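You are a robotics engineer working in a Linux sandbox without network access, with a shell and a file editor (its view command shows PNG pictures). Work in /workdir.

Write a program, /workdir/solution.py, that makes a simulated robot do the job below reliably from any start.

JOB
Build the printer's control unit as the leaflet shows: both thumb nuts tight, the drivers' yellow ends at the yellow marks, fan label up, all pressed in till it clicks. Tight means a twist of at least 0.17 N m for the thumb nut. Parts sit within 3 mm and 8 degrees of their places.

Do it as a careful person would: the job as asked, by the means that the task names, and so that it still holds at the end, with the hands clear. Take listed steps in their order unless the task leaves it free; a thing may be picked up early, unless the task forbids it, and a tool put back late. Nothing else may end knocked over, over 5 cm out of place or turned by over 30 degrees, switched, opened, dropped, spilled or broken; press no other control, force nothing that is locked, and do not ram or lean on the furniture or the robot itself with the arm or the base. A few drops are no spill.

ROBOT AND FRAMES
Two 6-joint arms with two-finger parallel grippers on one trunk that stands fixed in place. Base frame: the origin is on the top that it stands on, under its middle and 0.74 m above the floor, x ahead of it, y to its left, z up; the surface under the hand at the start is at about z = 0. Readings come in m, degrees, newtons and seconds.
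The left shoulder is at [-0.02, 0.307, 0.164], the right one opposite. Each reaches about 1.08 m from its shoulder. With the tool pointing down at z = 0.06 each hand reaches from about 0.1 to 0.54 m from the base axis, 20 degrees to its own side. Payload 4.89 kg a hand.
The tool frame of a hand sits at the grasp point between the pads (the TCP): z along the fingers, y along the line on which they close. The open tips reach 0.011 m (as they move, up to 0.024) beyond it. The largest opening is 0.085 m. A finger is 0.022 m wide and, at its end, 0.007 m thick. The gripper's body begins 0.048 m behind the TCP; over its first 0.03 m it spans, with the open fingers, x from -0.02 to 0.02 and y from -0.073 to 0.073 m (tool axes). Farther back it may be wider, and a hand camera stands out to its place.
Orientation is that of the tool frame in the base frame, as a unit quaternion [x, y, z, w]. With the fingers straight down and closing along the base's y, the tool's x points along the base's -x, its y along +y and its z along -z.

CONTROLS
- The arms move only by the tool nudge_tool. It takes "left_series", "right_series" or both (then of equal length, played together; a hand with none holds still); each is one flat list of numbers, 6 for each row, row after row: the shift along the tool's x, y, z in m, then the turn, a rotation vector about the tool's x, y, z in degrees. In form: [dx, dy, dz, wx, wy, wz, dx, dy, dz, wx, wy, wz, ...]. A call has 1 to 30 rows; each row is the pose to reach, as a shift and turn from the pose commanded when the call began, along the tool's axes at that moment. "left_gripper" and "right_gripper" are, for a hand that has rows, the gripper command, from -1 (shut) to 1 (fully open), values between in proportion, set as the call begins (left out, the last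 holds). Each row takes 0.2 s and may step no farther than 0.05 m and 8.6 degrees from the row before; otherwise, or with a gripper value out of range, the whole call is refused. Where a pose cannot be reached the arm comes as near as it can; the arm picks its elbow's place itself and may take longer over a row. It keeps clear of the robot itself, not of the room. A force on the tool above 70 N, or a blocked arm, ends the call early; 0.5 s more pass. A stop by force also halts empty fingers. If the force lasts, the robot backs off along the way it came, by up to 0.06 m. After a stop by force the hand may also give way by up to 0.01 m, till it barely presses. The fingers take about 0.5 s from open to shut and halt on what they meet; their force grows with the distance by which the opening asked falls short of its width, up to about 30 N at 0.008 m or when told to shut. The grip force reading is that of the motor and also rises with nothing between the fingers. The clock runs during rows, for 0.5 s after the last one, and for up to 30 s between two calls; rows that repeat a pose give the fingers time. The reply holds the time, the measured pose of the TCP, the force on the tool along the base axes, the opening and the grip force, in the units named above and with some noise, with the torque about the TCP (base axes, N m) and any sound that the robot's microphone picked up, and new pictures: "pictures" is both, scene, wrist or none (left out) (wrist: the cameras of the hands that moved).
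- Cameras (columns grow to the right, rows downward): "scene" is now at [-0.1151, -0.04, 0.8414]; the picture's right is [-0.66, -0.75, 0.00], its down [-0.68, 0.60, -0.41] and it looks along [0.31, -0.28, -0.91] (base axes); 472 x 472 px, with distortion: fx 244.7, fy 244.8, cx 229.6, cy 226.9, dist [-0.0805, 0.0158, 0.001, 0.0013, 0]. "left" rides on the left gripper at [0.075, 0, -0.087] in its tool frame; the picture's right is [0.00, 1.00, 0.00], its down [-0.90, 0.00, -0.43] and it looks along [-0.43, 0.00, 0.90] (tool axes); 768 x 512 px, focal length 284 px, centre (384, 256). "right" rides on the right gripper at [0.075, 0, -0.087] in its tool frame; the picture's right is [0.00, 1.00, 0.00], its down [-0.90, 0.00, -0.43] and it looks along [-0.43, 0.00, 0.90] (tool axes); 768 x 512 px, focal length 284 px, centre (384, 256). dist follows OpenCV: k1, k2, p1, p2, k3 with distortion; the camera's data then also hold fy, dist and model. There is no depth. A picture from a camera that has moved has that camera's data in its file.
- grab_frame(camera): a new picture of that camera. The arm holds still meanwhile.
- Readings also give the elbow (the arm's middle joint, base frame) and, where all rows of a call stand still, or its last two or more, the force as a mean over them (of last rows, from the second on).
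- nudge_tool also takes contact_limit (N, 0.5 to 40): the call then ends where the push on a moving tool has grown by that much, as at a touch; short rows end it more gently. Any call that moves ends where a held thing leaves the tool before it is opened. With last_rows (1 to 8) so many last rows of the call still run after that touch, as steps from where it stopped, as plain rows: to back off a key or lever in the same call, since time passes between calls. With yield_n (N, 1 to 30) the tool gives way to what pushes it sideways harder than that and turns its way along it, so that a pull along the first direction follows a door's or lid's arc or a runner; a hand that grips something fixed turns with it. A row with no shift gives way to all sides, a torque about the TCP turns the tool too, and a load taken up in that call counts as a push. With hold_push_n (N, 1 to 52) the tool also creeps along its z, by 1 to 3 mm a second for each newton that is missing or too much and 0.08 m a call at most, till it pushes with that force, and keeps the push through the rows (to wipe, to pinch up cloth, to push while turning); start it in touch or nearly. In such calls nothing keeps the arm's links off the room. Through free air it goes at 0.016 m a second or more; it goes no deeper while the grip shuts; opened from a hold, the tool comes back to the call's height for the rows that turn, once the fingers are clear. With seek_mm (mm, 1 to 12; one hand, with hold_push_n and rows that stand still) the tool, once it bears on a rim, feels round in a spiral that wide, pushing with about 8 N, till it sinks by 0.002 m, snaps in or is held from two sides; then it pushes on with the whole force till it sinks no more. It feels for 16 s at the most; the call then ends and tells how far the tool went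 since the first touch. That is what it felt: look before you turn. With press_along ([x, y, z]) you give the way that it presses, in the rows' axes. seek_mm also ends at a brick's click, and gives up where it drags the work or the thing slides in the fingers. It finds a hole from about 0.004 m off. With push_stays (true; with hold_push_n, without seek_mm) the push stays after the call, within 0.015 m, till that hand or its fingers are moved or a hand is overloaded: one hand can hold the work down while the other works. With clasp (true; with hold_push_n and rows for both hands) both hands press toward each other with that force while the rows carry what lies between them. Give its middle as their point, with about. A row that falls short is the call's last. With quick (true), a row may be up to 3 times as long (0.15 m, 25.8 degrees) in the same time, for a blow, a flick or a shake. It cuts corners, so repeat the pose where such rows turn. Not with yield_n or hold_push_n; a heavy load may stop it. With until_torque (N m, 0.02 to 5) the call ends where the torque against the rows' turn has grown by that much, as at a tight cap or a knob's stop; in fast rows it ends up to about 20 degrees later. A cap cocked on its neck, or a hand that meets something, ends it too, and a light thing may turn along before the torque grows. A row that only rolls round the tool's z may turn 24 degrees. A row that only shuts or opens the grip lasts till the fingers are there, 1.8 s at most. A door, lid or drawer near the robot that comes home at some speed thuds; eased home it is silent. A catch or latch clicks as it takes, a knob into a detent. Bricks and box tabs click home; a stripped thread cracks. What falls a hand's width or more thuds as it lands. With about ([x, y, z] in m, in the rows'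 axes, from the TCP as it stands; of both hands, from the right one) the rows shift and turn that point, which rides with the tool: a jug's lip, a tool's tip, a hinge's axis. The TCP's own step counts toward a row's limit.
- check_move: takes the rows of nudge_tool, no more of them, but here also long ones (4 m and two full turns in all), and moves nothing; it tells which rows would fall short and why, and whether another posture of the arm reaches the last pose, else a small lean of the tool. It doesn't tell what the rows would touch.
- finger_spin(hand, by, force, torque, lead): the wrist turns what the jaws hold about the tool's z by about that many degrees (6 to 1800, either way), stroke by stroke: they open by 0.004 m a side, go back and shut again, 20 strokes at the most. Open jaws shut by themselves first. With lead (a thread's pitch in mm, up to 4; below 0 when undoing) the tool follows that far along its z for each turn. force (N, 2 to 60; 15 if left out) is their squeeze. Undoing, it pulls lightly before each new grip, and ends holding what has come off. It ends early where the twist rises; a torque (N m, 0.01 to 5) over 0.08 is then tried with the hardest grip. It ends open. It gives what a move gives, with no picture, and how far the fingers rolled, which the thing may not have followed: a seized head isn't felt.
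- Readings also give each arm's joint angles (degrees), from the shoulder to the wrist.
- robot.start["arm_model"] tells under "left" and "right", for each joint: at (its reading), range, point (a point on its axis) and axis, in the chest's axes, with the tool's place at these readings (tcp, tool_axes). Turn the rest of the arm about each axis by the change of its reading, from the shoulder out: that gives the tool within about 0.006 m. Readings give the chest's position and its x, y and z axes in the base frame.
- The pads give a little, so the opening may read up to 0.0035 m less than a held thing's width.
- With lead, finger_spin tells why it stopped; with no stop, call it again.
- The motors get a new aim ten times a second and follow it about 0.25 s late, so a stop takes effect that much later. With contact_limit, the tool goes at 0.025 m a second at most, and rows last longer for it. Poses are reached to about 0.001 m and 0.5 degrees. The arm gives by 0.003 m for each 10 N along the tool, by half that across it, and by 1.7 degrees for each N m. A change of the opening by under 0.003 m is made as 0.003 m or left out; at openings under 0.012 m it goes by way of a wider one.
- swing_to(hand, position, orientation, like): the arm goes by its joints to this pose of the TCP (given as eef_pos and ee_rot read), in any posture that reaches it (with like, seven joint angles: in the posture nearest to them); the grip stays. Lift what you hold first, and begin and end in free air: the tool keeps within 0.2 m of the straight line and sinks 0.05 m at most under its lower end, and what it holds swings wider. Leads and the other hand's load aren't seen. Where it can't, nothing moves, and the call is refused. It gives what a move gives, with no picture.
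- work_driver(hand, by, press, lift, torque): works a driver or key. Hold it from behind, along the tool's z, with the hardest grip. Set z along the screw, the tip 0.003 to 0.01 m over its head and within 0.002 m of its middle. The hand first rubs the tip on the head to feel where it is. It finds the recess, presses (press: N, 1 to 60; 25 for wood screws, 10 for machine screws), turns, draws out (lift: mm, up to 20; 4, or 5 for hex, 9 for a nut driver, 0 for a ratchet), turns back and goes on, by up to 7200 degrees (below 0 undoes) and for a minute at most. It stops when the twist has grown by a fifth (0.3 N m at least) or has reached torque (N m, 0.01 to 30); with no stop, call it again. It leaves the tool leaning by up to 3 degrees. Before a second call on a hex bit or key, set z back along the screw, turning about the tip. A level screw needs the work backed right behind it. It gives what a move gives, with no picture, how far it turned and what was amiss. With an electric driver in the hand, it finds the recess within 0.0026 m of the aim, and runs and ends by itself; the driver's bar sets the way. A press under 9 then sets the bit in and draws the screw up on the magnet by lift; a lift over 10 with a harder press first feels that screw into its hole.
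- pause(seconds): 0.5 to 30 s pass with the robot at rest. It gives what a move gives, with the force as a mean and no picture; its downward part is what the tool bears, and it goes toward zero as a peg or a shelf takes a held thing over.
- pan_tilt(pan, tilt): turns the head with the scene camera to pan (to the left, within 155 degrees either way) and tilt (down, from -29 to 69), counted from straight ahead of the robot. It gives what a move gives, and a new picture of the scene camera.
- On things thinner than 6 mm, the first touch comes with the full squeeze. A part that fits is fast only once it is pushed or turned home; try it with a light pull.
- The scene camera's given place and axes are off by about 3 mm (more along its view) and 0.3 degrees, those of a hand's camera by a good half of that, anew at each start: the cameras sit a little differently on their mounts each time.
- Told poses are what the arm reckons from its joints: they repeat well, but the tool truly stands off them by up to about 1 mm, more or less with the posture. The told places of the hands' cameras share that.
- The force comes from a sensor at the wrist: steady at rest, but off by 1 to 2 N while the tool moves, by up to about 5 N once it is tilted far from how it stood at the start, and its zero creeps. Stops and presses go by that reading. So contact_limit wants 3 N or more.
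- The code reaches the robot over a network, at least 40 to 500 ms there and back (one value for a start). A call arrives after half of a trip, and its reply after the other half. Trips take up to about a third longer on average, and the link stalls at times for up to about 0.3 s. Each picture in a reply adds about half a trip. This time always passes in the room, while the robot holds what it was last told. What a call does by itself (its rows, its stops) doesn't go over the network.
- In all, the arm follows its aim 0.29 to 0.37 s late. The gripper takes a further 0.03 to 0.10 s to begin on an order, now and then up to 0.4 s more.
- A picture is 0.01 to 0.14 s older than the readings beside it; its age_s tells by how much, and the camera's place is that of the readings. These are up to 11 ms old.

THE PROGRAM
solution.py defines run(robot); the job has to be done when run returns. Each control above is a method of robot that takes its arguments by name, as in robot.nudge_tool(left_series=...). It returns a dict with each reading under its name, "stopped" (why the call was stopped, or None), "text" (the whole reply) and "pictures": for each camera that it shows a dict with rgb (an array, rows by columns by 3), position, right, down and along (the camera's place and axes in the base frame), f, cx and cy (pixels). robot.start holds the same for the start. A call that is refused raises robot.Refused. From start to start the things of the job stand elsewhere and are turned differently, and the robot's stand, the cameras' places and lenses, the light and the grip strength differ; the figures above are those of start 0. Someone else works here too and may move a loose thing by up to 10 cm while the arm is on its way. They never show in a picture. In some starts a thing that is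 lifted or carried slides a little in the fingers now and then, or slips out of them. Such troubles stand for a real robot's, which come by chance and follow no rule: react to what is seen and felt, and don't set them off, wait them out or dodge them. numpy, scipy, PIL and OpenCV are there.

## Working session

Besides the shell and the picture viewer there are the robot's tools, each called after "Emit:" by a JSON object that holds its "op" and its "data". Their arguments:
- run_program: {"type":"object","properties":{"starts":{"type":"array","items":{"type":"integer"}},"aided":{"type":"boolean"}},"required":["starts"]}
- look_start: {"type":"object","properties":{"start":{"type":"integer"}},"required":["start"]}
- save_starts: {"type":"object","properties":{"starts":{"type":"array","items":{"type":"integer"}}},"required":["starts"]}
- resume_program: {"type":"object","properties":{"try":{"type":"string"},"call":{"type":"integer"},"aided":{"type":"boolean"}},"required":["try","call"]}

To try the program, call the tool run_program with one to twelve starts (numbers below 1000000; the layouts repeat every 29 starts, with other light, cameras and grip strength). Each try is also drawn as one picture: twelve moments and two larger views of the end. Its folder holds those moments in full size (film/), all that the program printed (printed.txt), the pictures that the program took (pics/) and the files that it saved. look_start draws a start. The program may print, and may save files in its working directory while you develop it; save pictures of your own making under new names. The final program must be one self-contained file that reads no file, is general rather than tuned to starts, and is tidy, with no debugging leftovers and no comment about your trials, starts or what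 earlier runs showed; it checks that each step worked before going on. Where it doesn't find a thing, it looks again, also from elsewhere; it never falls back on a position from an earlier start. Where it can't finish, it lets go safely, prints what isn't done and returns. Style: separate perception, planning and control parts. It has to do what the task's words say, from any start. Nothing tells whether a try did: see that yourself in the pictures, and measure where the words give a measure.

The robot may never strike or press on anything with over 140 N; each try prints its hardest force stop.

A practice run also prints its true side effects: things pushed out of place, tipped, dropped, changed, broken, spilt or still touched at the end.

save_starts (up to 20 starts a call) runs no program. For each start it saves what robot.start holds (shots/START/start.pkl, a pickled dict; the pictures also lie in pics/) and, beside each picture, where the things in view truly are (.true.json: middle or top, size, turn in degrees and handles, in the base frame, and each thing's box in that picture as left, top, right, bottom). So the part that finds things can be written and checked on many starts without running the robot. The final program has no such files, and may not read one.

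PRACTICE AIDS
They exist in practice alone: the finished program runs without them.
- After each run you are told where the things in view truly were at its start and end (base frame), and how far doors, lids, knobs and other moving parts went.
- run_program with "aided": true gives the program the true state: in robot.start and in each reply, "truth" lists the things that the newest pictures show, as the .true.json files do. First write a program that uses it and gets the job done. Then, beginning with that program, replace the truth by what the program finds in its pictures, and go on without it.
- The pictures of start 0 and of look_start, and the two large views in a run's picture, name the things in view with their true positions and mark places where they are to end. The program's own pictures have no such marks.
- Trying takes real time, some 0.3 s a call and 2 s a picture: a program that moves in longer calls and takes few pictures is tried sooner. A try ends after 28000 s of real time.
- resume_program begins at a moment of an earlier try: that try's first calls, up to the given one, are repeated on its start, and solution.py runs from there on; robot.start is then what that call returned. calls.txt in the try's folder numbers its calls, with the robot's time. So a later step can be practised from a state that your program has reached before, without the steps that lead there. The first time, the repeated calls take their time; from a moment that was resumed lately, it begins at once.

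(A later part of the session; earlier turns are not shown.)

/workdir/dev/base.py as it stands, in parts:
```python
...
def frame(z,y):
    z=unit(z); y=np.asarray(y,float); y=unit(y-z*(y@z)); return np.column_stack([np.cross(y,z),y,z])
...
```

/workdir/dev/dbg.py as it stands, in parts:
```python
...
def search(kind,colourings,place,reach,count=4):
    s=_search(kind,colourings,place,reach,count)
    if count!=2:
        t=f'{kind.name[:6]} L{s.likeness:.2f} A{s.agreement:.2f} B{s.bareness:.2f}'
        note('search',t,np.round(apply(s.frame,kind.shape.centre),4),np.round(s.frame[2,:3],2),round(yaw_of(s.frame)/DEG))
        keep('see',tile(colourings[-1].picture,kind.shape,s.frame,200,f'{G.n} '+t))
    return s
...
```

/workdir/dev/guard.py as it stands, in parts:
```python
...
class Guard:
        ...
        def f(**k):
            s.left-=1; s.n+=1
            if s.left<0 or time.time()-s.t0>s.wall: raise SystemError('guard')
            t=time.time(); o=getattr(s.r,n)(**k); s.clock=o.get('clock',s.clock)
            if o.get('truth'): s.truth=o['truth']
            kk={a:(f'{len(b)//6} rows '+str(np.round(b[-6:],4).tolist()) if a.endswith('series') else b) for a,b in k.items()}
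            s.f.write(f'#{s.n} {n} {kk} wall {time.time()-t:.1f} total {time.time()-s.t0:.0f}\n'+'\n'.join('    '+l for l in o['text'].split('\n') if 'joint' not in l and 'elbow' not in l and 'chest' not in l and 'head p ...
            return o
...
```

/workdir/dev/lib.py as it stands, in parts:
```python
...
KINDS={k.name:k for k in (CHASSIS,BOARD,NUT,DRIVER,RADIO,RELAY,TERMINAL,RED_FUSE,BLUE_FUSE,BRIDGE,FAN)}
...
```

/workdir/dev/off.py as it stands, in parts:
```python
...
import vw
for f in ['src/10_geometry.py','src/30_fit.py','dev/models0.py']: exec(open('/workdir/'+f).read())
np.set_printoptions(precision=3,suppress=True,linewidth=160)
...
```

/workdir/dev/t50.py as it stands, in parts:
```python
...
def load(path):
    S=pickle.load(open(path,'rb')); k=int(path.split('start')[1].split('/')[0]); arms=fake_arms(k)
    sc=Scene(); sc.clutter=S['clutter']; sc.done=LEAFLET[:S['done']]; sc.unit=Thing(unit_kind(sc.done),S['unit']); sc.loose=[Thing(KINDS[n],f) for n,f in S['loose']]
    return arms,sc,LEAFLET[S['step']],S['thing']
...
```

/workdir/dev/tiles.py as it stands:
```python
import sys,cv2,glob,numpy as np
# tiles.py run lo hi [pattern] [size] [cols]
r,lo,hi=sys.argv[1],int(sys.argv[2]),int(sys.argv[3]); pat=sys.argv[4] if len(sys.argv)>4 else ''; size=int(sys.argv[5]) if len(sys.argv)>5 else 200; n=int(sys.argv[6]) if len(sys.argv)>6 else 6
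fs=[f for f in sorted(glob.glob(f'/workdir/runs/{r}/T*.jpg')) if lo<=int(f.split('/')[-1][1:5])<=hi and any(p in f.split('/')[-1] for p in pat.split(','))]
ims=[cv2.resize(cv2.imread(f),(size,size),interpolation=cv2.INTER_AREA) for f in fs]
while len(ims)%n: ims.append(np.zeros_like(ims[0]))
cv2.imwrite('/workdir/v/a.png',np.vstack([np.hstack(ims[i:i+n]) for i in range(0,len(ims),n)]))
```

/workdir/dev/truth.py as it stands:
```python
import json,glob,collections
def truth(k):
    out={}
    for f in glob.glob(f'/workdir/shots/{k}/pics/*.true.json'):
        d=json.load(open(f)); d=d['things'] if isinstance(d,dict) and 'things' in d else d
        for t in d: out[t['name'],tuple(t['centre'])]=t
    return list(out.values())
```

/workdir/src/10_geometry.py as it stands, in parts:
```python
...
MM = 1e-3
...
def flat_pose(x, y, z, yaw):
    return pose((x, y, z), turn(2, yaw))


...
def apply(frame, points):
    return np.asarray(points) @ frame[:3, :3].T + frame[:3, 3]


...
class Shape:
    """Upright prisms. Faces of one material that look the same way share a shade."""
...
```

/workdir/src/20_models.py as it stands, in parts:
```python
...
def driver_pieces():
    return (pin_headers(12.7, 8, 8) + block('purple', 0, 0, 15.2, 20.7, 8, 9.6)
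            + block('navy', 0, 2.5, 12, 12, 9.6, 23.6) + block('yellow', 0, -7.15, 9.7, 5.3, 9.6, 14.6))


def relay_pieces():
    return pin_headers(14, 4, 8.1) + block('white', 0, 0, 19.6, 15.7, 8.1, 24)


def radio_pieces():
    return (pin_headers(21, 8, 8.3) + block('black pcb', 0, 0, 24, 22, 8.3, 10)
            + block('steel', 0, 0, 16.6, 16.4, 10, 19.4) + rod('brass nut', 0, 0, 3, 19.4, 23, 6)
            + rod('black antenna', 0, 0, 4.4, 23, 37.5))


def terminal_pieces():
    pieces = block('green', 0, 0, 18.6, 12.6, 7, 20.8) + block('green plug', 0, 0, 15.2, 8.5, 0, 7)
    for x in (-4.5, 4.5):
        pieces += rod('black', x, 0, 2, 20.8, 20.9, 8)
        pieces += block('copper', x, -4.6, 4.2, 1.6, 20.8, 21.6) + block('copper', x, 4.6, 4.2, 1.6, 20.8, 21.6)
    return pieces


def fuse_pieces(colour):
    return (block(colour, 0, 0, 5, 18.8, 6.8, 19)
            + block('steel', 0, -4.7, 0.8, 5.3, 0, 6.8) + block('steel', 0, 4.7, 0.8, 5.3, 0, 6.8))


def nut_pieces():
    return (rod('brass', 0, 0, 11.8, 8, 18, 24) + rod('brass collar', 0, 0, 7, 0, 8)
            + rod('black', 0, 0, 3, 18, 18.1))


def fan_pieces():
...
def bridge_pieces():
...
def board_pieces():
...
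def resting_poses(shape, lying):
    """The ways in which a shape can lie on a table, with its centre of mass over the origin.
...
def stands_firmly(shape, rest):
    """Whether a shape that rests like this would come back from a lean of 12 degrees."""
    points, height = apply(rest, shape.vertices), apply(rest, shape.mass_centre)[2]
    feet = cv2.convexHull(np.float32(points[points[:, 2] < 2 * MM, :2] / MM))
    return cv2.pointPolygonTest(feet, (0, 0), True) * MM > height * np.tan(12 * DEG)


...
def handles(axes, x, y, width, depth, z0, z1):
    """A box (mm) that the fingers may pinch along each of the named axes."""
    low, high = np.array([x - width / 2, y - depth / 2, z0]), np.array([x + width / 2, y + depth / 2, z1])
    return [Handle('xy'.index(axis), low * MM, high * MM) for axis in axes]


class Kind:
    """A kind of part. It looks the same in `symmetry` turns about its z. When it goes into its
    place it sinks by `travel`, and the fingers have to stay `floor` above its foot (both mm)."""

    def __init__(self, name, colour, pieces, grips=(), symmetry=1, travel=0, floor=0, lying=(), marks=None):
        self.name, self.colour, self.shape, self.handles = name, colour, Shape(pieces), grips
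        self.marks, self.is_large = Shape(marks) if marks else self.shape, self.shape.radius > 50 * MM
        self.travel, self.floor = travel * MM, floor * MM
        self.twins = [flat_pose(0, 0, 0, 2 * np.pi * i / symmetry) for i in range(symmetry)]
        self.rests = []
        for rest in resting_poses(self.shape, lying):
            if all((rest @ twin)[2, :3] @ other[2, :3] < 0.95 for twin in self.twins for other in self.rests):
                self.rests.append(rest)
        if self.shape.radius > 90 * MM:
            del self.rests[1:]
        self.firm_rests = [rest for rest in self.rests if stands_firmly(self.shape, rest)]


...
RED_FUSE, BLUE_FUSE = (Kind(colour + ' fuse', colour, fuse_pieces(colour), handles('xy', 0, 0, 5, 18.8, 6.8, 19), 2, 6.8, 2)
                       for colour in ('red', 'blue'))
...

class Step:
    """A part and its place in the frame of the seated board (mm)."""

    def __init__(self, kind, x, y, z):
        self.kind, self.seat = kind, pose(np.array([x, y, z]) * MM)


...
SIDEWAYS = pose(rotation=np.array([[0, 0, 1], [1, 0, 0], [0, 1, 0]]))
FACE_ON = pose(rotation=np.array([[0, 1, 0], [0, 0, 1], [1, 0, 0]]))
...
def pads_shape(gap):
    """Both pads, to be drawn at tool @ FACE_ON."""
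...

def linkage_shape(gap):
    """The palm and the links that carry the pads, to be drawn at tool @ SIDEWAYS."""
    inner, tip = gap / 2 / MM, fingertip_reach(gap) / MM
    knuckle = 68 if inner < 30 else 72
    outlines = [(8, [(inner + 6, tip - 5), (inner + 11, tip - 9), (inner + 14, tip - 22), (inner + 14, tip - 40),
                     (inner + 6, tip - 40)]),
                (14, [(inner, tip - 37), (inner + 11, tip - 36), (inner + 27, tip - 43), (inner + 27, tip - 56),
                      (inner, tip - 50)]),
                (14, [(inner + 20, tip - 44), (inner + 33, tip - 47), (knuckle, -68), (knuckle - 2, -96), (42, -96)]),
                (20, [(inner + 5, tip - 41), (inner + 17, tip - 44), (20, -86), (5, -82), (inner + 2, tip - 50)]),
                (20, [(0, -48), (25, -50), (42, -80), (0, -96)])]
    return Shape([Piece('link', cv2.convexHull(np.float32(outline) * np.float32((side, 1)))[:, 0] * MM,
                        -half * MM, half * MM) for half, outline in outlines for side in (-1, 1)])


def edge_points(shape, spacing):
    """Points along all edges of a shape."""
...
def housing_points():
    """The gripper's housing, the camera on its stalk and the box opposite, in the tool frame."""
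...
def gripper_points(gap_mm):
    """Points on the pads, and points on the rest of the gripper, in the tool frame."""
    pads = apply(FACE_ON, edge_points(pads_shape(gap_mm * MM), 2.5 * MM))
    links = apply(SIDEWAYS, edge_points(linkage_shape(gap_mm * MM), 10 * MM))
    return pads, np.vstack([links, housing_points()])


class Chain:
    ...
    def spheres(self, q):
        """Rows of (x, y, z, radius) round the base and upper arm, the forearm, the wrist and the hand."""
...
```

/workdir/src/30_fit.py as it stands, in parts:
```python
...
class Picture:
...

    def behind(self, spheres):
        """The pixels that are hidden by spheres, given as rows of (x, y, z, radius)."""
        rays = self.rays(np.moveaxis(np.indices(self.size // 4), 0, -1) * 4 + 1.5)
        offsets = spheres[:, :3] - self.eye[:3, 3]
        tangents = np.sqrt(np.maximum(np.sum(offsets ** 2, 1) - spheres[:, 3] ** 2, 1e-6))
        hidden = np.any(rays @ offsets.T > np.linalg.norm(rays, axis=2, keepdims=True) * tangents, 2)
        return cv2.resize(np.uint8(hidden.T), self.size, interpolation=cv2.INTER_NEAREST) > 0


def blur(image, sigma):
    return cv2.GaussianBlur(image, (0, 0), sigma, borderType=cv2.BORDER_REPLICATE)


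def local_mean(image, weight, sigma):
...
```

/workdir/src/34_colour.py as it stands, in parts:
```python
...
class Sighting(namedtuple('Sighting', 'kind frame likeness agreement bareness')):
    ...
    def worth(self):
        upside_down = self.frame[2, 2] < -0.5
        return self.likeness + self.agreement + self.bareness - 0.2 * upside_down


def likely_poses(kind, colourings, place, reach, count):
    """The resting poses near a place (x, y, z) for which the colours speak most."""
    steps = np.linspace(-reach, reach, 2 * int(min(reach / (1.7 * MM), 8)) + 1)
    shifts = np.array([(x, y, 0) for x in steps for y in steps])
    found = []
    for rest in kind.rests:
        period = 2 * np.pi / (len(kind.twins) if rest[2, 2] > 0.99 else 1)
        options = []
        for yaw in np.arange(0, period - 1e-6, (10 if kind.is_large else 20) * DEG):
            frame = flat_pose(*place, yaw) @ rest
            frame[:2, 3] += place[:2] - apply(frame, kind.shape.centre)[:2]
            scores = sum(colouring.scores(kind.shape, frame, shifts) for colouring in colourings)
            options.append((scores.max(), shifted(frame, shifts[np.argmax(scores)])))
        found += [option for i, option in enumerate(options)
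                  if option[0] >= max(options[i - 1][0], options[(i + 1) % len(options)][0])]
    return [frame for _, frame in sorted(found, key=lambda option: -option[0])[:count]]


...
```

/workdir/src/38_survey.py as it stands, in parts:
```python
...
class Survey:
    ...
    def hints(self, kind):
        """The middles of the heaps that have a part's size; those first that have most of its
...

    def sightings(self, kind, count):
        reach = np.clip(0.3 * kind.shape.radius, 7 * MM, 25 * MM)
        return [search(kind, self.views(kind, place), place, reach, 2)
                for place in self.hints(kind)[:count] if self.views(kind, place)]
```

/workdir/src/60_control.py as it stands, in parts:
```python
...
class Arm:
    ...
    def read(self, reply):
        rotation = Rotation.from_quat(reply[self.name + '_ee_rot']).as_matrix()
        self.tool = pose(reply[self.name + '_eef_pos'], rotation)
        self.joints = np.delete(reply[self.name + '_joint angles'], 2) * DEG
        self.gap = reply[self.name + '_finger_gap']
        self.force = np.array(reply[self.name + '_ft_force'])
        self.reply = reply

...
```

```bash
cd /workdir && cat runs/011_start*/log.txt | grep ' search ' | python -c "
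import sys,re,collections
D=collections.defaultdict(list)
for l in sys.stdin:
    m=re.search(r'search (.*?) L(\S+) A(\S+) B(\S+)',l); D[m[1]].append(tuple(map(float,m.groups()[1:])))
for k,v in D.items(): print(k,len(v),' '.join('%.0f/%.0f/%.0f'%tuple(100*x for x in t) for t in sorted(v,key=sum)[:14]))
"; for k in 0 1 2 3; do sed -n 1,14p runs/011_start$k/log.txt | grep 'unit\|inhand\|push' | cut -c1-150; done; grep -h 'spin' runs/011_start[01]/log.txt | cut -c1-330 | head -8; grep -h "stopped" runs/011_start*/calls.log | sed 's/[0-9.]\+/N/g' | sort | uniq -c | sort -rn | cut -c1-260
```

```text
board 5 69/61/99 70/65/100 73/63/100 75/62/99 74/67/100
thumb  14 89/6/98 89/7/100 87/37/100 68/61/99 95/34/100 77/63/100 78/64/100 75/67/100 70/73/100 81/63/100 81/65/100 84/62/100 86/61/100 77/71/100
driver 121 0/-0/0 16/-89/100 96/0/1 96/-0/1 31/-12/94 42/-19/92 51/-15/89 47/-17/98 58/-19/89 53/-21/97 58/-18/89 58/-18/89 60/-19/88 58/-20/91
radio 19 50/0/98 51/1/98 52/31/100 57/31/98 61/29/99 80/30/96 88/22/99 72/44/100 80/38/99 92/43/97 81/57/99 81/60/100 82/64/98 83/62/99
relay 15 90/39/100 89/42/100 97/42/100 83/66/98 94/55/99 94/55/99 89/61/99 94/57/99 87/65/99 90/63/99 88/69/100 96/68/99 92/76/99 97/72/100
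termin 30 91/20/97 69/60/84 90/32/99 80/43/99 80/49/100 86/44/100 88/43/100 71/63/97 85/47/100 92/44/97 74/63/97 75/60/100 73/65/98 80/57/99
red fu 7 84/42/100 91/59/100 86/66/100 89/64/100 89/64/100 80/78/100 89/77/100
blue f 6 57/37/100 67/76/100 86/71/100 76/81/100 89/75/97 85/82/100
fan 4 76/77/98 79/80/99 88/75/100 90/81/100
fan br 7 25/-40/79 12/-7/65 30/-30/81 57/74/92 62/77/90 62/87/82 77/87/97
[12 45s] unit True 0.52 [-0.8  1.6  0.2] [-0.1 -0.1  0.1] z 0.9 0.3s
[18 61s] inhand board 0.69 [-1.1  0.5 -0.7] [-0.2  0.2  0.1]
[18 61s] unit True 0.85 [-0.1 -0.2  1.1] [ 0.1  0.1 -0.4] z 2.0 0.3s
[19 63s] inhand board 0.57 [-1.3  0.2  0.9] [ 0.1  2.1 -0. ]
[19 63s] unit True 0.9 [-12.6  -0.8  -2.6] [-0.   0.   0.5] z -0.6 0.3s
[23 71s] push [-0.3  0.7 -1. ] [ 0.1 -1.4 -0.2] F [-2.5  3.9  6.2] 0.016 right joints allow a turn about the tool's z of: [260.0, -80.0]
[26 76s] unit True 0.65 [0.8 0.4 0.9] [-0.2  0.1 -0.2] z 0.2 0.5s
[13 50s] unit True 0.75 [ 1.4  1.3 -1.1] [0.1 0.2 0.2] z -0.5 0.3s
[20 72s] inhand board 0.63 [-0.1  0.6 -0.2] [ 0.6 -0.2  0.2]
[20 72s] unit True 0.86 [-0.3  0.2  0.8] [ 0.1 -0.3 -0.1] z 0.6 0.4s
[21 75s] inhand board 0.68 [-0.3 -0.1 -0. ] [ 0.   0.2 -0.1]
[21 75s] unit True 0.89 [ 0.1  0.  -1.6] [-0.   0.  -0.1] z -1.0 0.4s
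[24 82s] push [-0.2 -0.2  0.7] [-0.3 -0.1  0.2] F [-2.2  1.9  6.8] 0.0161 left joints allow a turn about the tool's z of: [310.0, -40.0]
[27 88s] unit True 0.67 [-0.  -0.2  0.5] [-0.1 -0.4  0.3] z -0.2 0.3s
[12 48s] unit True 0.72 [-0.   0.2  0.9] [-0.3 -0.2  0. ] z 1.3 0.3s
[19 72s] inhand board 0.62 [-1.1 -0.4 -0.5] [-0.   0.2 -0.2]
[19 72s] unit True 0.8 [ 3.2 -6.  -0.4] [-0.   0.2 -0.3] z 0.7 0.3s
[21 76s] inhand board 0.62 [0.1 0.2 0.5] [ 0.1  0.1 -0. ]
[21 76s] unit True 0.73 [-2.5  5.1 -0.7] [0.  0.  0.1] z 0.0 0.3s
[25 86s] push [ 0.3 -0.   1.1] [-0.1 -0.   0.3] F [0.2 1.  5.2] 0.016 right joints allow a turn about the tool's z of: [140.0, -200.0]
[12 45s] unit True 0.73 [0.3 0.4 0.2] [ 0.  -0.  -0.1] z 1.1 0.3s
[20 72s] inhand board 0.81 [ 0.5 -0.7  1.3] [ 1.  -1.3 -0.2]
[20 72s] unit True 0.85 [-1.5  0.2 -0.4] [ 0.   0.1 -0.1] z 0.6 0.3s
[21 75s] inhand board 0.78 [ 0.1  0.1 -0.4] [-1.  -0.2 -0.1]
[21 75s] unit True 0.79 [ 2.6 -1.2  0. ] [ 0.   0.  -0.1] z 0.6 0.5s
[24 83s] push [ 0.2 -0.4 -1.4] [-0.1 -1.3 -0. ] F [-0.8  4.1  7. ] 0.0161 left joints allow a turn about the tool's z of: [130.0, -210.0]
[28 90s] unit True 0.74 [ 1.3 -0.2 -1.1] [-0.2 -0.  -0.2] z -0.5 0.8s
[41 202s] spin [-1.4 -1.9  5.2] [  0.2   0.3 -17.3] F [ 0.   0.  -0.5] 0.0344 fingers rolled: 730.0 | strokes: 5
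[42 271s] spin [-2.7 -2.7  2.2] [ -0.1   1.3 -16.5] F [-0.2 -0.3 -0.4] 0.0344 fingers rolled: 1080.0 | strokes: 7
[43 313s] spin [0.9 1.4 0.8] [  1.6   5.2 149. ] F [ 0.   0.2 -0.2] 0.0344 fingers rolled: 362.0 | strokes: 5 | stopped: the twist at the wrist rose to the torque asked for
[39 181s] spin [ 0.5  3.4 -0.9] [ -0.8  -5.6 159.9] F [ 0.6 -0.9  0.1] 0.0343 fingers rolled: 1100.0 | strokes: 7
[40 242s] spin [ 0.6  3.6 -3.7] [ -0.7  -4.9 160.3] F [-1.  -0.6  0.3] 0.0343 fingers rolled: 900.0 | strokes: 6
[41 274s] spin [-1.5 -0.3 -3.6] [  0.3   0.5 -30. ] F [-0.2 -0.8  0.9] 0.0343 fingers rolled: 181.0 | strokes: 4 | stopped: the twist at the wrist rose to the torque asked for
[56 327s] spin [ 1.8 -2.7 -4.4] [  0.3   1.4 -20. ] F [ 0.5 -0.3  0.8] 0.0 fingers rolled: 200.0 | strokes: 2 | stopped: the grip shut on nothing
[57 329s] spin [ 1.8 -2.7 -4.4] [  0.3   1.4 -20. ] F [0.3 0.  0.6] 0.0 fingers rolled: 0.0 | strokes: 0 | stopped: the jaws are shut, and hold nothing
     40     stopped in row N (right hand): the force on the tool changed by as much as was asked; the commanded pose now lies on the row's line, as far along as the tool got
     13     stopped in row N (left hand): the force on the tool changed by as much as was asked; the commanded pose now lies on the row's line, as far along as the tool got
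      4     stopped: the jaws are shut, and hold nothing
      4     stopped in row N (right hand): it sank and bears again, or is held from two sides; the commanded pose is now the measured one
      3     stopped in row N (left hand): it sank and bears again, or is held from two sides; the commanded pose is now the measured one
      2     stopped: the twist at the wrist rose to the torque asked for
      2     stopped: the grip shut on nothing
      1     stopped in row N (right hand): the held thing left the tool; the commanded pose is now the measured one
      1     stopped in row N (left hand): the held thing left the tool; the commanded pose is now the measured one
```

```bash
cd /workdir && df -h . | tail -1; du -sh runs; for f in $(grep -l 'left the tool' runs/011_start*/calls.log); do echo $f; n=$(grep -n 'left the tool' $f | cut -d: -f1); sed -n "$((n-75)),$((n))p" $f | grep '^#\|eef_pos\|finger_gap\|clock\|heard\|stopped\|force:' | grep -v 'mean\|grasp' | cut -c1-170 | tail -32; done
```

```text
/dev/vda        252G  3.0G   79G   4% /
1.5G	runs
runs/011_start3/calls.logbash: 1185
2613: arithmetic syntax error in expression (error token is "2613")
```

```bash
cd /workdir && f=runs/011_start3/calls.log; for n in 1185 2613; do sed -n "$((n-110)),$((n+3))p" $f | grep '^#\|eef_pos\|finger_gap\|heard\|stopped' | cut -c1-150 | awk '/^#/{h=substr($3,3,4)} /^#/||index($0,h)||/heard|stopped/' | tail -22; echo; done; grep -n 'TROUBLE\|PICKFAIL' runs/011_start3/log.txt | cut -c1-160
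```

```text
    left_finger_gap: 0.066
#72 nudge_tool {'left_series': '1 rows [-0.0002, 0.0002, -0.0002, 0.0478, 0.0316, -0.0475]', 'quick': True, 'left_gripper': 0.5458823529411763, 'pictu
    left_eef_pos: [0.3716, -0.3861, 0.072]
    left_finger_gap: 0.066
#73 nudge_tool {'left_series': '7 rows [-0.0002, -0.0017, -0.0003, 0.0472, 0.0325, -2.122]', 'quick': True, 'left_gripper': -0.3247058823529412} wall 
    left_eef_pos: [0.3693, -0.3852, 0.0726]
    left_finger_gap: 0.0291
#74 nudge_tool {'left_series': '7 rows [-0.0, 0.0003, 0.0407, -0.174, -0.0502, 0.1226]', 'contact_limit': 8} wall 1.8 total 297
    left_eef_pos: [0.3693, -0.3854, 0.0318]
    left_finger_gap: 0.0291
#75 nudge_tool {'left_series': '1 rows [0.0, 0.0, 0.0, 0.0, 0.0, 0.0]', 'left_gripper': -1.0} wall 1.4 total 298
    left_eef_pos: [0.3692, -0.3853, 0.032]
    left_finger_gap: 0.0205
#76 nudge_tool {'left_series': '4 rows [0.0001, -0.0, -0.025, 0.0, 0.0, 0.0]'} wall 2.1 total 300
    left_eef_pos: [0.3696, -0.3851, 0.0571]
    left_finger_gap: 0.0205
#77 nudge_tool {'left_series': '11 rows [0.3116, -0.1291, -0.0295, 0.412, -0.2711, -19.1236]', 'quick': True, 'pictures': 'wrist'} wall 4.2 total 305
    left_eef_pos: [0.3617, -0.0743, 0.0868]
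    left_finger_gap: 0.0
    stopped in row 9 (left hand): the held thing left the tool; the commanded pose is now the measured one
#78 nudge_tool {'left_series': '1 rows [0.0, 0.0, 0.0, 0.0, 0.0, 0.0]', 'left_gripper': -0.8588235294117648} wall 1.2 total 306
    left_eef_pos: [0.3617, -0.0741, 0.0868]

    right_eef_pos: [0.2316, -0.4209, 0.0743]
    right_finger_gap: 0.0663
#163 nudge_tool {'right_series': '7 rows [-0.0185, -0.0, 0.016, 0.5211, 0.0371, 0.6079]', 'quick': True, 'right_gripper': -0.3247058823529412} wall 3.
    right_eef_pos: [0.2095, -0.4295, 0.0739]
    right_finger_gap: 0.0291
#164 nudge_tool {'right_series': '8 rows [0.0311, -0.0, 0.0368, 0.0013, 0.0136, 0.0283]', 'contact_limit': 8} wall 2.3 total 829
    right_eef_pos: [0.2086, -0.4295, 0.0258]
    right_finger_gap: 0.0291
#165 nudge_tool {'right_series': '1 rows [0.0, 0.0, 0.0, 0.0, 0.0, 0.0]', 'right_gripper': -1.0} wall 1.8 total 831
    right_eef_pos: [0.2087, -0.4295, 0.0259]
    right_finger_gap: 0.0205
#166 nudge_tool {'right_series': '4 rows [-0.0162, -0.0, -0.019, 0.0, 0.0, 0.0]'} wall 2.5 total 833
    right_eef_pos: [0.209, -0.4292, 0.0509]
    right_finger_gap: 0.0205
#167 nudge_tool {'right_series': '15 rows [0.0031, -0.0878, -0.0487, -38.3086, -54.5281, -140.6169]', 'quick': True} wall 6.6 total 840
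    right_eef_pos: [0.2095, -0.3353, 0.0856]
    right_finger_gap: 0.0205
#168 nudge_tool {'right_series': '13 rows [0.0456, 0.0768, -0.0653, 45.015, -27.6649, -113.1548]', 'quick': True, 'pictures': 'wrist'} wall 5.7 total 
    right_eef_pos: [0.1498, -0.2427, 0.0774]
    right_finger_gap: 0.0
    stopped in row 13 (right hand): the held thing left the tool; the commanded pose is now the measured one
#169 nudge_tool {'right_series': '1 rows [0.0, 0.0, 0.0, 0.0, 0.0, 0.0]', 'right_gripper': -0.8588235294117648} wall 1.3 total 847

21:[30 98s] TROUBLE no plan
35:[34 120s] TROUBLE no plan
75:[77 275s] TROUBLE the left arm did not get there (stopped in row 9 (left hand): the held thing left the tool; the commanded pose is now the measured one)
100:[82 292s] PICKFAIL the driver is not where it was 0.066
109:[109 404s] PICKFAIL the driver is not where it was 0.0573
116:[127 499s] PICKFAIL the driver is not where it was 0.066
121:[143 579s] PICKFAIL the driver is not where it was 0.0663
129:[168 686s] TROUBLE the right arm did not get there (stopped in row 13 (right hand): the held thing left the tool; the commanded pose is now the measured one
161:[183 726s] PICKFAIL the driver is not where it was 0.0567
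168:[201 817s] PICKFAIL the driver is not where it was 0.0567
175:[219 904s] PICKFAIL the driver is not where it was 0.0573
182:[237 993s] PICKFAIL the driver is not where it was 0.0573
189:[255 1079s] PICKFAIL the driver is not where it was 0.0573
191:[268 1140s] TROUBLE too many
206:[275 1173s] PICKFAIL the driver is not where it was 0.0573
213:[293 1269s] PICKFAIL the driver is not where it was 0.0567
220:[311 1367s] PICKFAIL the driver is not where it was 0.0573
227:[329 1454s] PICKFAIL the driver is not where it was 0.0573
234:[347 1544s] PICKFAIL the driver is not where it was 0.0567
241:[365 1639s] PICKFAIL the driver is not where it was 0.0573
243:[378 1698s] TROUBLE too many
282:[422 1845s] TROUBLE the chassis is not where it was
```

```bash
cd /workdir && cat > dev/t51.py <<'EOF'
import pickle,collections,numpy as np
C=collections.defaultdict(collections.Counter)
for k in range(29):
    S=pickle.load(open(f'/workdir/dev/cache/{k}.pkl','rb'))
    for t in S['truth']: C[t['name']][t.get('tilt'),t['centre'][2]]+=1
    print(k,[round(f[2,2],1) for n,f in S['things'] if n=='thumb nut'],len(S['things']),end=' | ')
print()
for n,c in C.items(): print(n,dict(c) if len(c)<9 else len(c))
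EOF
python dev/t51.py; ls runs/011_start3/pics | head -8; ls runs/011_start3/pics | wc -l;  grep -h seated runs/011_start*/log.txt | cut -c1-80 | head -30; python dev/tiles.py 011_start3 28 34 see 200 6
```

```text
0 [np.float64(0.0), np.float64(-1.0)] 15 | 1 [np.float64(1.0), np.float64(-1.0)] 13 | 2 [np.float64(1.0), np.float64(0.5)] 16 | 3 [np.float64(-1.0), np.float64(-1.0)] 12 | 4 [np.float64(1.0), np.float64(1.0)] 16 | 5 [np.float64(1.0), np.float64(1.0)] 17 | 6 [np.float64(0.5), np.float64(-1.0)] 15 | 7 [np.float64(1.0), np.float64(1.0)] 15 | 8 [np.float64(1.0), np.float64(0.5)] 16 | 9 [np.float64(1.0), np.float64(0.5)] 15 | 10 [np.float64(0.5), np.float64(0.5)] 16 | 11 [np.float64(1.0), np.float64(1.0)] 17 | 12 [np.float64(-1.0), np.float64(-1.0)] 17 | 13 [np.float64(1.0), np.float64(1.0)] 16 | 14 [np.float64(1.0), np.float64(0.5)] 17 | 15 [np.float64(1.0), np.float64(0.5)] 17 | 16 [np.float64(1.0), np.float64(0.5)] 16 | 17 [np.float64(1.0), np.float64(1.0)] 17 | 18 [np.float64(1.0), np.float64(1.0)] 17 | 19 [np.float64(0.0), np.float64(-1.0)] 16 | 20 [np.float64(1.0), np.float64(1.0)] 17 | 21 [np.float64(1.0), np.float64(0.5)] 17 | 22 [np.float64(1.0), np.float64(-1.0)] 17 | 23 [np.float64(1.0), np.float64(0.5)] 17 | 24 [np.float64(1.0), np.float64(0.5)] 17 | 25 [np.float64(1.0), np.float64(0.0)] 16 | 26 [np.float64(1.0)] 16 | 27 [np.float64(1.0), np.float64(-1.0)] 17 | 28 [np.float64(1.0), np.float64(1.0)] 17 | 
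controller chassis {(0, 0.02): 29}
control board {(0, 0.014): 29}
stepper driver {(97, 0.007): 124, (0, 0.012): 12}
terminal block {(90, 0.007): 86}
blade fuse {(90, 0.003): 55}
relay {(90, 0.008): 29}
radio module {(100, 0.009): 29}
thumb nut {(0, 0.009): 58}
fan bridge {(0, 0.032): 4, (90, 0.026): 20}
board fan {(0, 0.008): 21}
control unit leaflet {(0, 0.133): 5}
fuse stand {(0, 0.006): 11}
orange t-shirt {(None, 0.022): 7}
pin cap {(0, 0.006): 13}
planet gear {(0, 0.01): 15}
winder base {(0, 0.041): 6}
bronze bush {(0, 0.01): 6}
spool winder leaflet {(0, 0.133): 4}
ring gear {(0, 0.017): 3}
000_left.json
000_left.png
000_right.json
000_right.png
000_scene.json
000_scene.png
002_left.json
002_left.png
528
[26 76s] seated 0.62 [0.  0.  0.1] [-0.   0.1 -0. ]
[46 318s] seated 0.0 [0. 0. 0.] [0. 0. 0.]
[106 531s] seated 0.77 [-0.  -0.  -0.5] [-0. -0. -0.]
[191 902s] seated 0.75 [ 0.  -0.   0.2] [-0. -0.  0.]
[227 1051s] seated 0.69 [ 0.  -0.1  0.9] [ 0. -0.  0.]
[306 1353s] seated 0.48 [-0.  -0.   3.6] [-0. -0.  0.]
[348 1463s] seated 0.87 [0.  0.  1.3] [-0.  0. -0.]
[387 1593s] seated 0.68 [  0.4   1.3 -17.8] [ 0.2 -0.1  0. ]
[27 88s] seated 0.66 [-0.  -0.   0.1] [-0.1 -0.1  0. ]
[44 278s] seated 0.82 [-0.1  0.1  0. ] [-0. -0.  0.]
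[62 338s] seated 0.3 [-0.   0.   9.7] [-0.  0. -0.]
[93 435s] seated 0.71 [ 0.  -0.1  0.3] [-0.  0. -0.]
[123 508s] seated 0.82 [-0.  -0.1 -0.5] [ 0. -0. -0.]
[298 1376s] seated 0.85 [-0.1  0.1 -3.9] [-0. -0. -0.]
[325 1449s] seated 0.76 [ 0.  -0.1  1.1] [ 0.  0. -0.]
[377 1644s] seated 0.87 [-0.  -0.1 -0.5] [ 0. -0.  0.]
[408 1728s] seated 0.55 [-0.  -0.   0.3] [ 0. -0.  0.]
[427 1793s] seated 0.37 [-0.  -0.  -0.2] [ 0. -0.  0.]
[28 92s] seated 0.67 [-0.  -0.   0.1] [-0.  -0.1  0. ]
[47 230s] seated 0.92 [-0.   0.1  3.3] [-0. -0. -0.]
[144 593s] seated 0.72 [ 0.  -0.   0.9] [ 0. -0.  0.]
[176 700s] seated 0.61 [ 0.  -0.  -0.1] [0. 0. 0.]
[206 783s] seated 0.57 [ 0.  -0.   0.1] [ 0. -0.  0.]
[28 90s] seated 0.76 [-0.  -0.   0.2] [-0.1 -0.  -0. ]
[69 248s] seated 0.83 [-0.  -0.   0.2] [-0. -0. -0.]
[399 1774s] seated 0.59 [-0.1 -0.1  3. ] [0. 0. 0.]
[454 1944s] seated 0.8 [ 0.  -0.   0.3] [ 0.  0. -0.]
```

View /workdir/v/a.png

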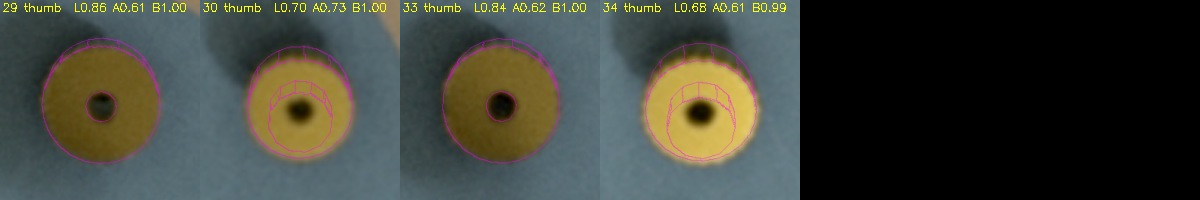

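```bash
cd /workdir && cp -r src src_v1 && python - <<'EOF'
import re
def sub(path,old,new,count=1):
    s=open(path).read(); assert s.count(old)>=1,(path,old); open(path,'w').write(s.replace(old,new,count))
m='src/20_models.py'
s=open(m).read()
a=s.index('class Kind:'); b=s.index('class Step:')
s=s[:a]+'''Fit = namedtuple('Fit', 'travel floor top spread')


def fit(travel, floor, top, spread=0):
    """How a part goes into its place (mm): how far it sinks, how high above its foot the fingers
    have to stay, and how high up and how far apart the fingertips can press on it."""
    return Fit(*np.multiply((travel, floor, top, spread), MM))


class Kind:
    """A kind of part; it looks the same in `symmetry` turns about its z."""

    def __init__(self, name, colour, pieces, grips=(), symmetry=1, fit=None, lying=(), marks=None):
        self.name, self.colour, self.shape, self.handles, self.fit = name, colour, Shape(pieces), grips, fit
        self.marks = Shape(marks) if marks else self.shape
        size = self.shape.high - self.shape.low
        self.is_large, self.is_squat = self.shape.radius > 50 * MM, size[2] < 0.8 * min(size[:2])
        self.twins = [flat_pose(0, 0, 0, 2 * np.pi * i / symmetry) for i in range(symmetry)]
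        self.rests = []
        for rest in resting_poses(self.shape, lying):
            if all((rest @ twin)[2, :3] @ other[2, :3] < 0.95 for twin in self.twins for other in self.rests):
                self.rests.append(rest)
        if self.is_large and self.is_squat:
            del self.rests[1:]
        self.firm_rests = [rest for rest in self.rests if stands_firmly(self.shape, rest)]

    def rest_of(self, frame):
        """The resting pose that is most like a pose on the table."""
        return max((rest @ twin for rest in self.rests for twin in self.twins),
                   key=lambda rest: round(rest[2, :3] @ frame[2, :3], 3))


BOARD = Kind('board', 'pcb', board_pieces(), handles('y', 2.5, -3.1, 34, 16, 12, 27.7), 1, fit(13, 13, 27.7))
NUT = Kind('thumb nut', 'brass', nut_pieces(), handles('x', 0, 0, 23.6, 23.6, 8, 18), 12, fit(11, 10.3, 18))
DRIVER = Kind('driver', 'navy', driver_pieces(),
              handles('x', 0, 2.5, 12, 12, 9.6, 23.6) + handles('y', 0, 0, 15.2, 20.7, 5.9, 9.6), 1, fit(5.9, 10, 23.6))
RADIO = Kind('radio', 'black', radio_pieces(),
             handles('xy', 0, 0, 16.6, 16.4, 10, 19.4) + handles('x', 0, 0, 24, 21, 5.9, 10),
             2, fit(5.9, 10.3, 19.4, 12), [(0, 100)])
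RELAY = Kind('relay', 'white', relay_pieces(), handles('xy', 0, 0, 19.6, 15.7, 8.1, 24), 2, fit(5.9, 9, 24))
TERMINAL = Kind('terminal block', 'green', terminal_pieces(), handles('xy', 0, 0, 18.6, 12.6, 7, 20.8),
                2, fit(7, 9.5, 21.2))
FUSES = RED_FUSE, BLUE_FUSE = [
    Kind(colour + ' fuse', colour, fuse_pieces(colour), handles('xy', 0, 0, 5, 18.8, 6.8, 19), 2, fit(6.8, 2, 19))
    for colour in ('red', 'blue')]
BRIDGE = Kind('fan bridge', 'orange', bridge_pieces(),
              handles('x', 0, 0, 52, 24, 42, 54) + handles('y', 0, -62, 52, 4, 8.3, 42)
              + handles('y', 0, 62, 52, 4, 8.3, 42), 2, fit(8.3, 12, 54, 34))
FAN = Kind('fan', 'black', fan_pieces(), handles('xy', 0, 0, 50, 50, 0, 15), 4, fit(10, 3, 15, 42))


'''+s[b:]
open(m,'w').write(s)
sub(m,'''def linkage_shape(gap):
    """The palm and the links that carry the pads, to be drawn at tool @ SIDEWAYS."""''','''def linkage_shape(gap):
    """The links that carry the pads and, after them, the palm; to be drawn at tool @ SIDEWAYS."""''')
sub(m,'''    """Points on the pads, and points on the rest of the gripper, in the tool frame."""
    pads = apply(FACE_ON, edge_points(pads_shape(gap_mm * MM), 2.5 * MM))
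    links = apply(SIDEWAYS, edge_points(linkage_shape(gap_mm * MM), 10 * MM))
    return pads, np.vstack([links, housing_points()])''','''    """Points on the fingers, and points on the rest of the gripper, in the tool frame."""
    links = linkage_shape(gap_mm * MM).pieces
    fingers = [apply(FACE_ON, edge_points(pads_shape(gap_mm * MM), 2.5 * MM)),
               apply(SIDEWAYS, edge_points(Shape(links[:2]), 5 * MM))]
    return np.vstack(fingers), np.vstack([apply(SIDEWAYS, edge_points(Shape(links[2:]), 8 * MM)), housing_points()])''')

f='src/30_fit.py'
s=open(f).read(); a=s.index('    def behind(self'); b=s.index('def blur(')
s=s[:a]+'''    def behind(self, spheres):
        """The pixels in which spheres, given as rows of (x, y, z, radius), hide what lies on the table."""
        rays = self.rays(np.moveaxis(np.indices(self.size // 4), 0, -1) * 4 + 1.5)
        rays /= np.linalg.norm(rays, axis=2, keepdims=True)
        offsets = spheres[:, :3] - self.eye[:3, 3]
        along = rays @ offsets.T
        inside = along ** 2 - np.sum(offsets ** 2, 1) + spheres[:, 3] ** 2
        entry = self.eye[2, 3] + rays[..., 2:] * (along - np.sqrt(np.abs(inside)))
        hidden = np.any((along > 0) & (inside > 0) & (entry > 25 * MM), 2)
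        return cv2.resize(np.uint8(hidden.T), self.size, interpolation=cv2.INTER_NEAREST) > 0


'''+s[b:]
open(f,'w').write(s)

c='src/34_colour.py'
sub(c,'''        upside_down = self.frame[2, 2] < -0.5
        return self.likeness + self.agreement + self.bareness - 0.2 * upside_down''','''        unusual = self.frame[2, 2] < (0.9 if self.kind.is_squat else -0.5)
        return self.likeness + self.agreement + self.bareness - 0.2 * unusual''')
sub(c,'''    return [frame for _, frame in sorted(found, key=lambda option: -option[0])[:count]]''','''    found.sort(key=lambda option: (not (kind.is_squat and option[1][2, 2] > 0.99), -option[0]))
    return [frame for _, frame in found[:count]]''')
sub('src/38_survey.py','def sightings(self, kind, count):','def sightings(self, kind):')
sub('src/38_survey.py','self.hints(kind)[:count]','self.hints(kind)[:14]')
EOF
cat > dev/t52.py <<'EOF'
exec(open('/workdir/dev/lib.py').read())
for k in KINDS.values(): print(k.name,k.is_large,k.is_squat,[(r[2,:3].round(2).tolist(),any(r is x for x in k.firm_rests)) for r in k.rests])
EOF
python dev/t52.py
```

```text
chassis True True [([0.0, 0.0, 1.0], True)]
board True True [([0.0, 0.0, 1.0], True)]
thumb nut False True [([0.0, 0.0, 1.0], True), ([0.0, 0.0, -1.0], True), ([0.0, 1.0, 0.0], True), ([0.0, 0.86, 0.51], True)]
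driver False False [([0.0, 0.0, 1.0], True), ([0.0, -0.99, -0.13], True), ([0.0, 0.0, -1.0], True), ([0.0, 0.82, -0.57], True), ([-0.99, 0.0, -0.11], True), ([0.99, 0.0, -0.11], True)]
radio False False [([0.0, 0.0, 1.0], True), ([0.0, 0.98, -0.17], True), ([0.0, 0.0, -1.0], False), ([-0.96, 0.0, -0.27], True)]
relay False False [([0.0, 0.0, 1.0], True), ([0.0, 0.0, -1.0], True), ([0.0, 1.0, 0.0], True), ([1.0, 0.0, 0.0], True)]
terminal block False False [([0.0, 0.0, 1.0], True), ([0.0, 0.0, -1.0], True), ([0.0, 1.0, 0.0], True), ([1.0, 0.0, 0.0], True)]
red fuse False False [([0.0, 0.0, 1.0], False), ([0.0, 0.0, -1.0], True), ([0.0, 1.0, 0.0], True), ([1.0, 0.0, 0.0], True)]
blue fuse False False [([0.0, 0.0, 1.0], False), ([0.0, 0.0, -1.0], True), ([0.0, 1.0, 0.0], True), ([1.0, 0.0, 0.0], True)]
fan bridge True False [([0.0, 0.0, 1.0], True), ([0.0, 0.0, -1.0], True), ([0.0, 1.0, 0.0], False), ([1.0, 0.0, 0.0], True)]
fan False True [([0.0, 0.0, 1.0], True), ([0.0, 0.0, -1.0], True), ([0.0, 1.0, 0.0], True)]
```

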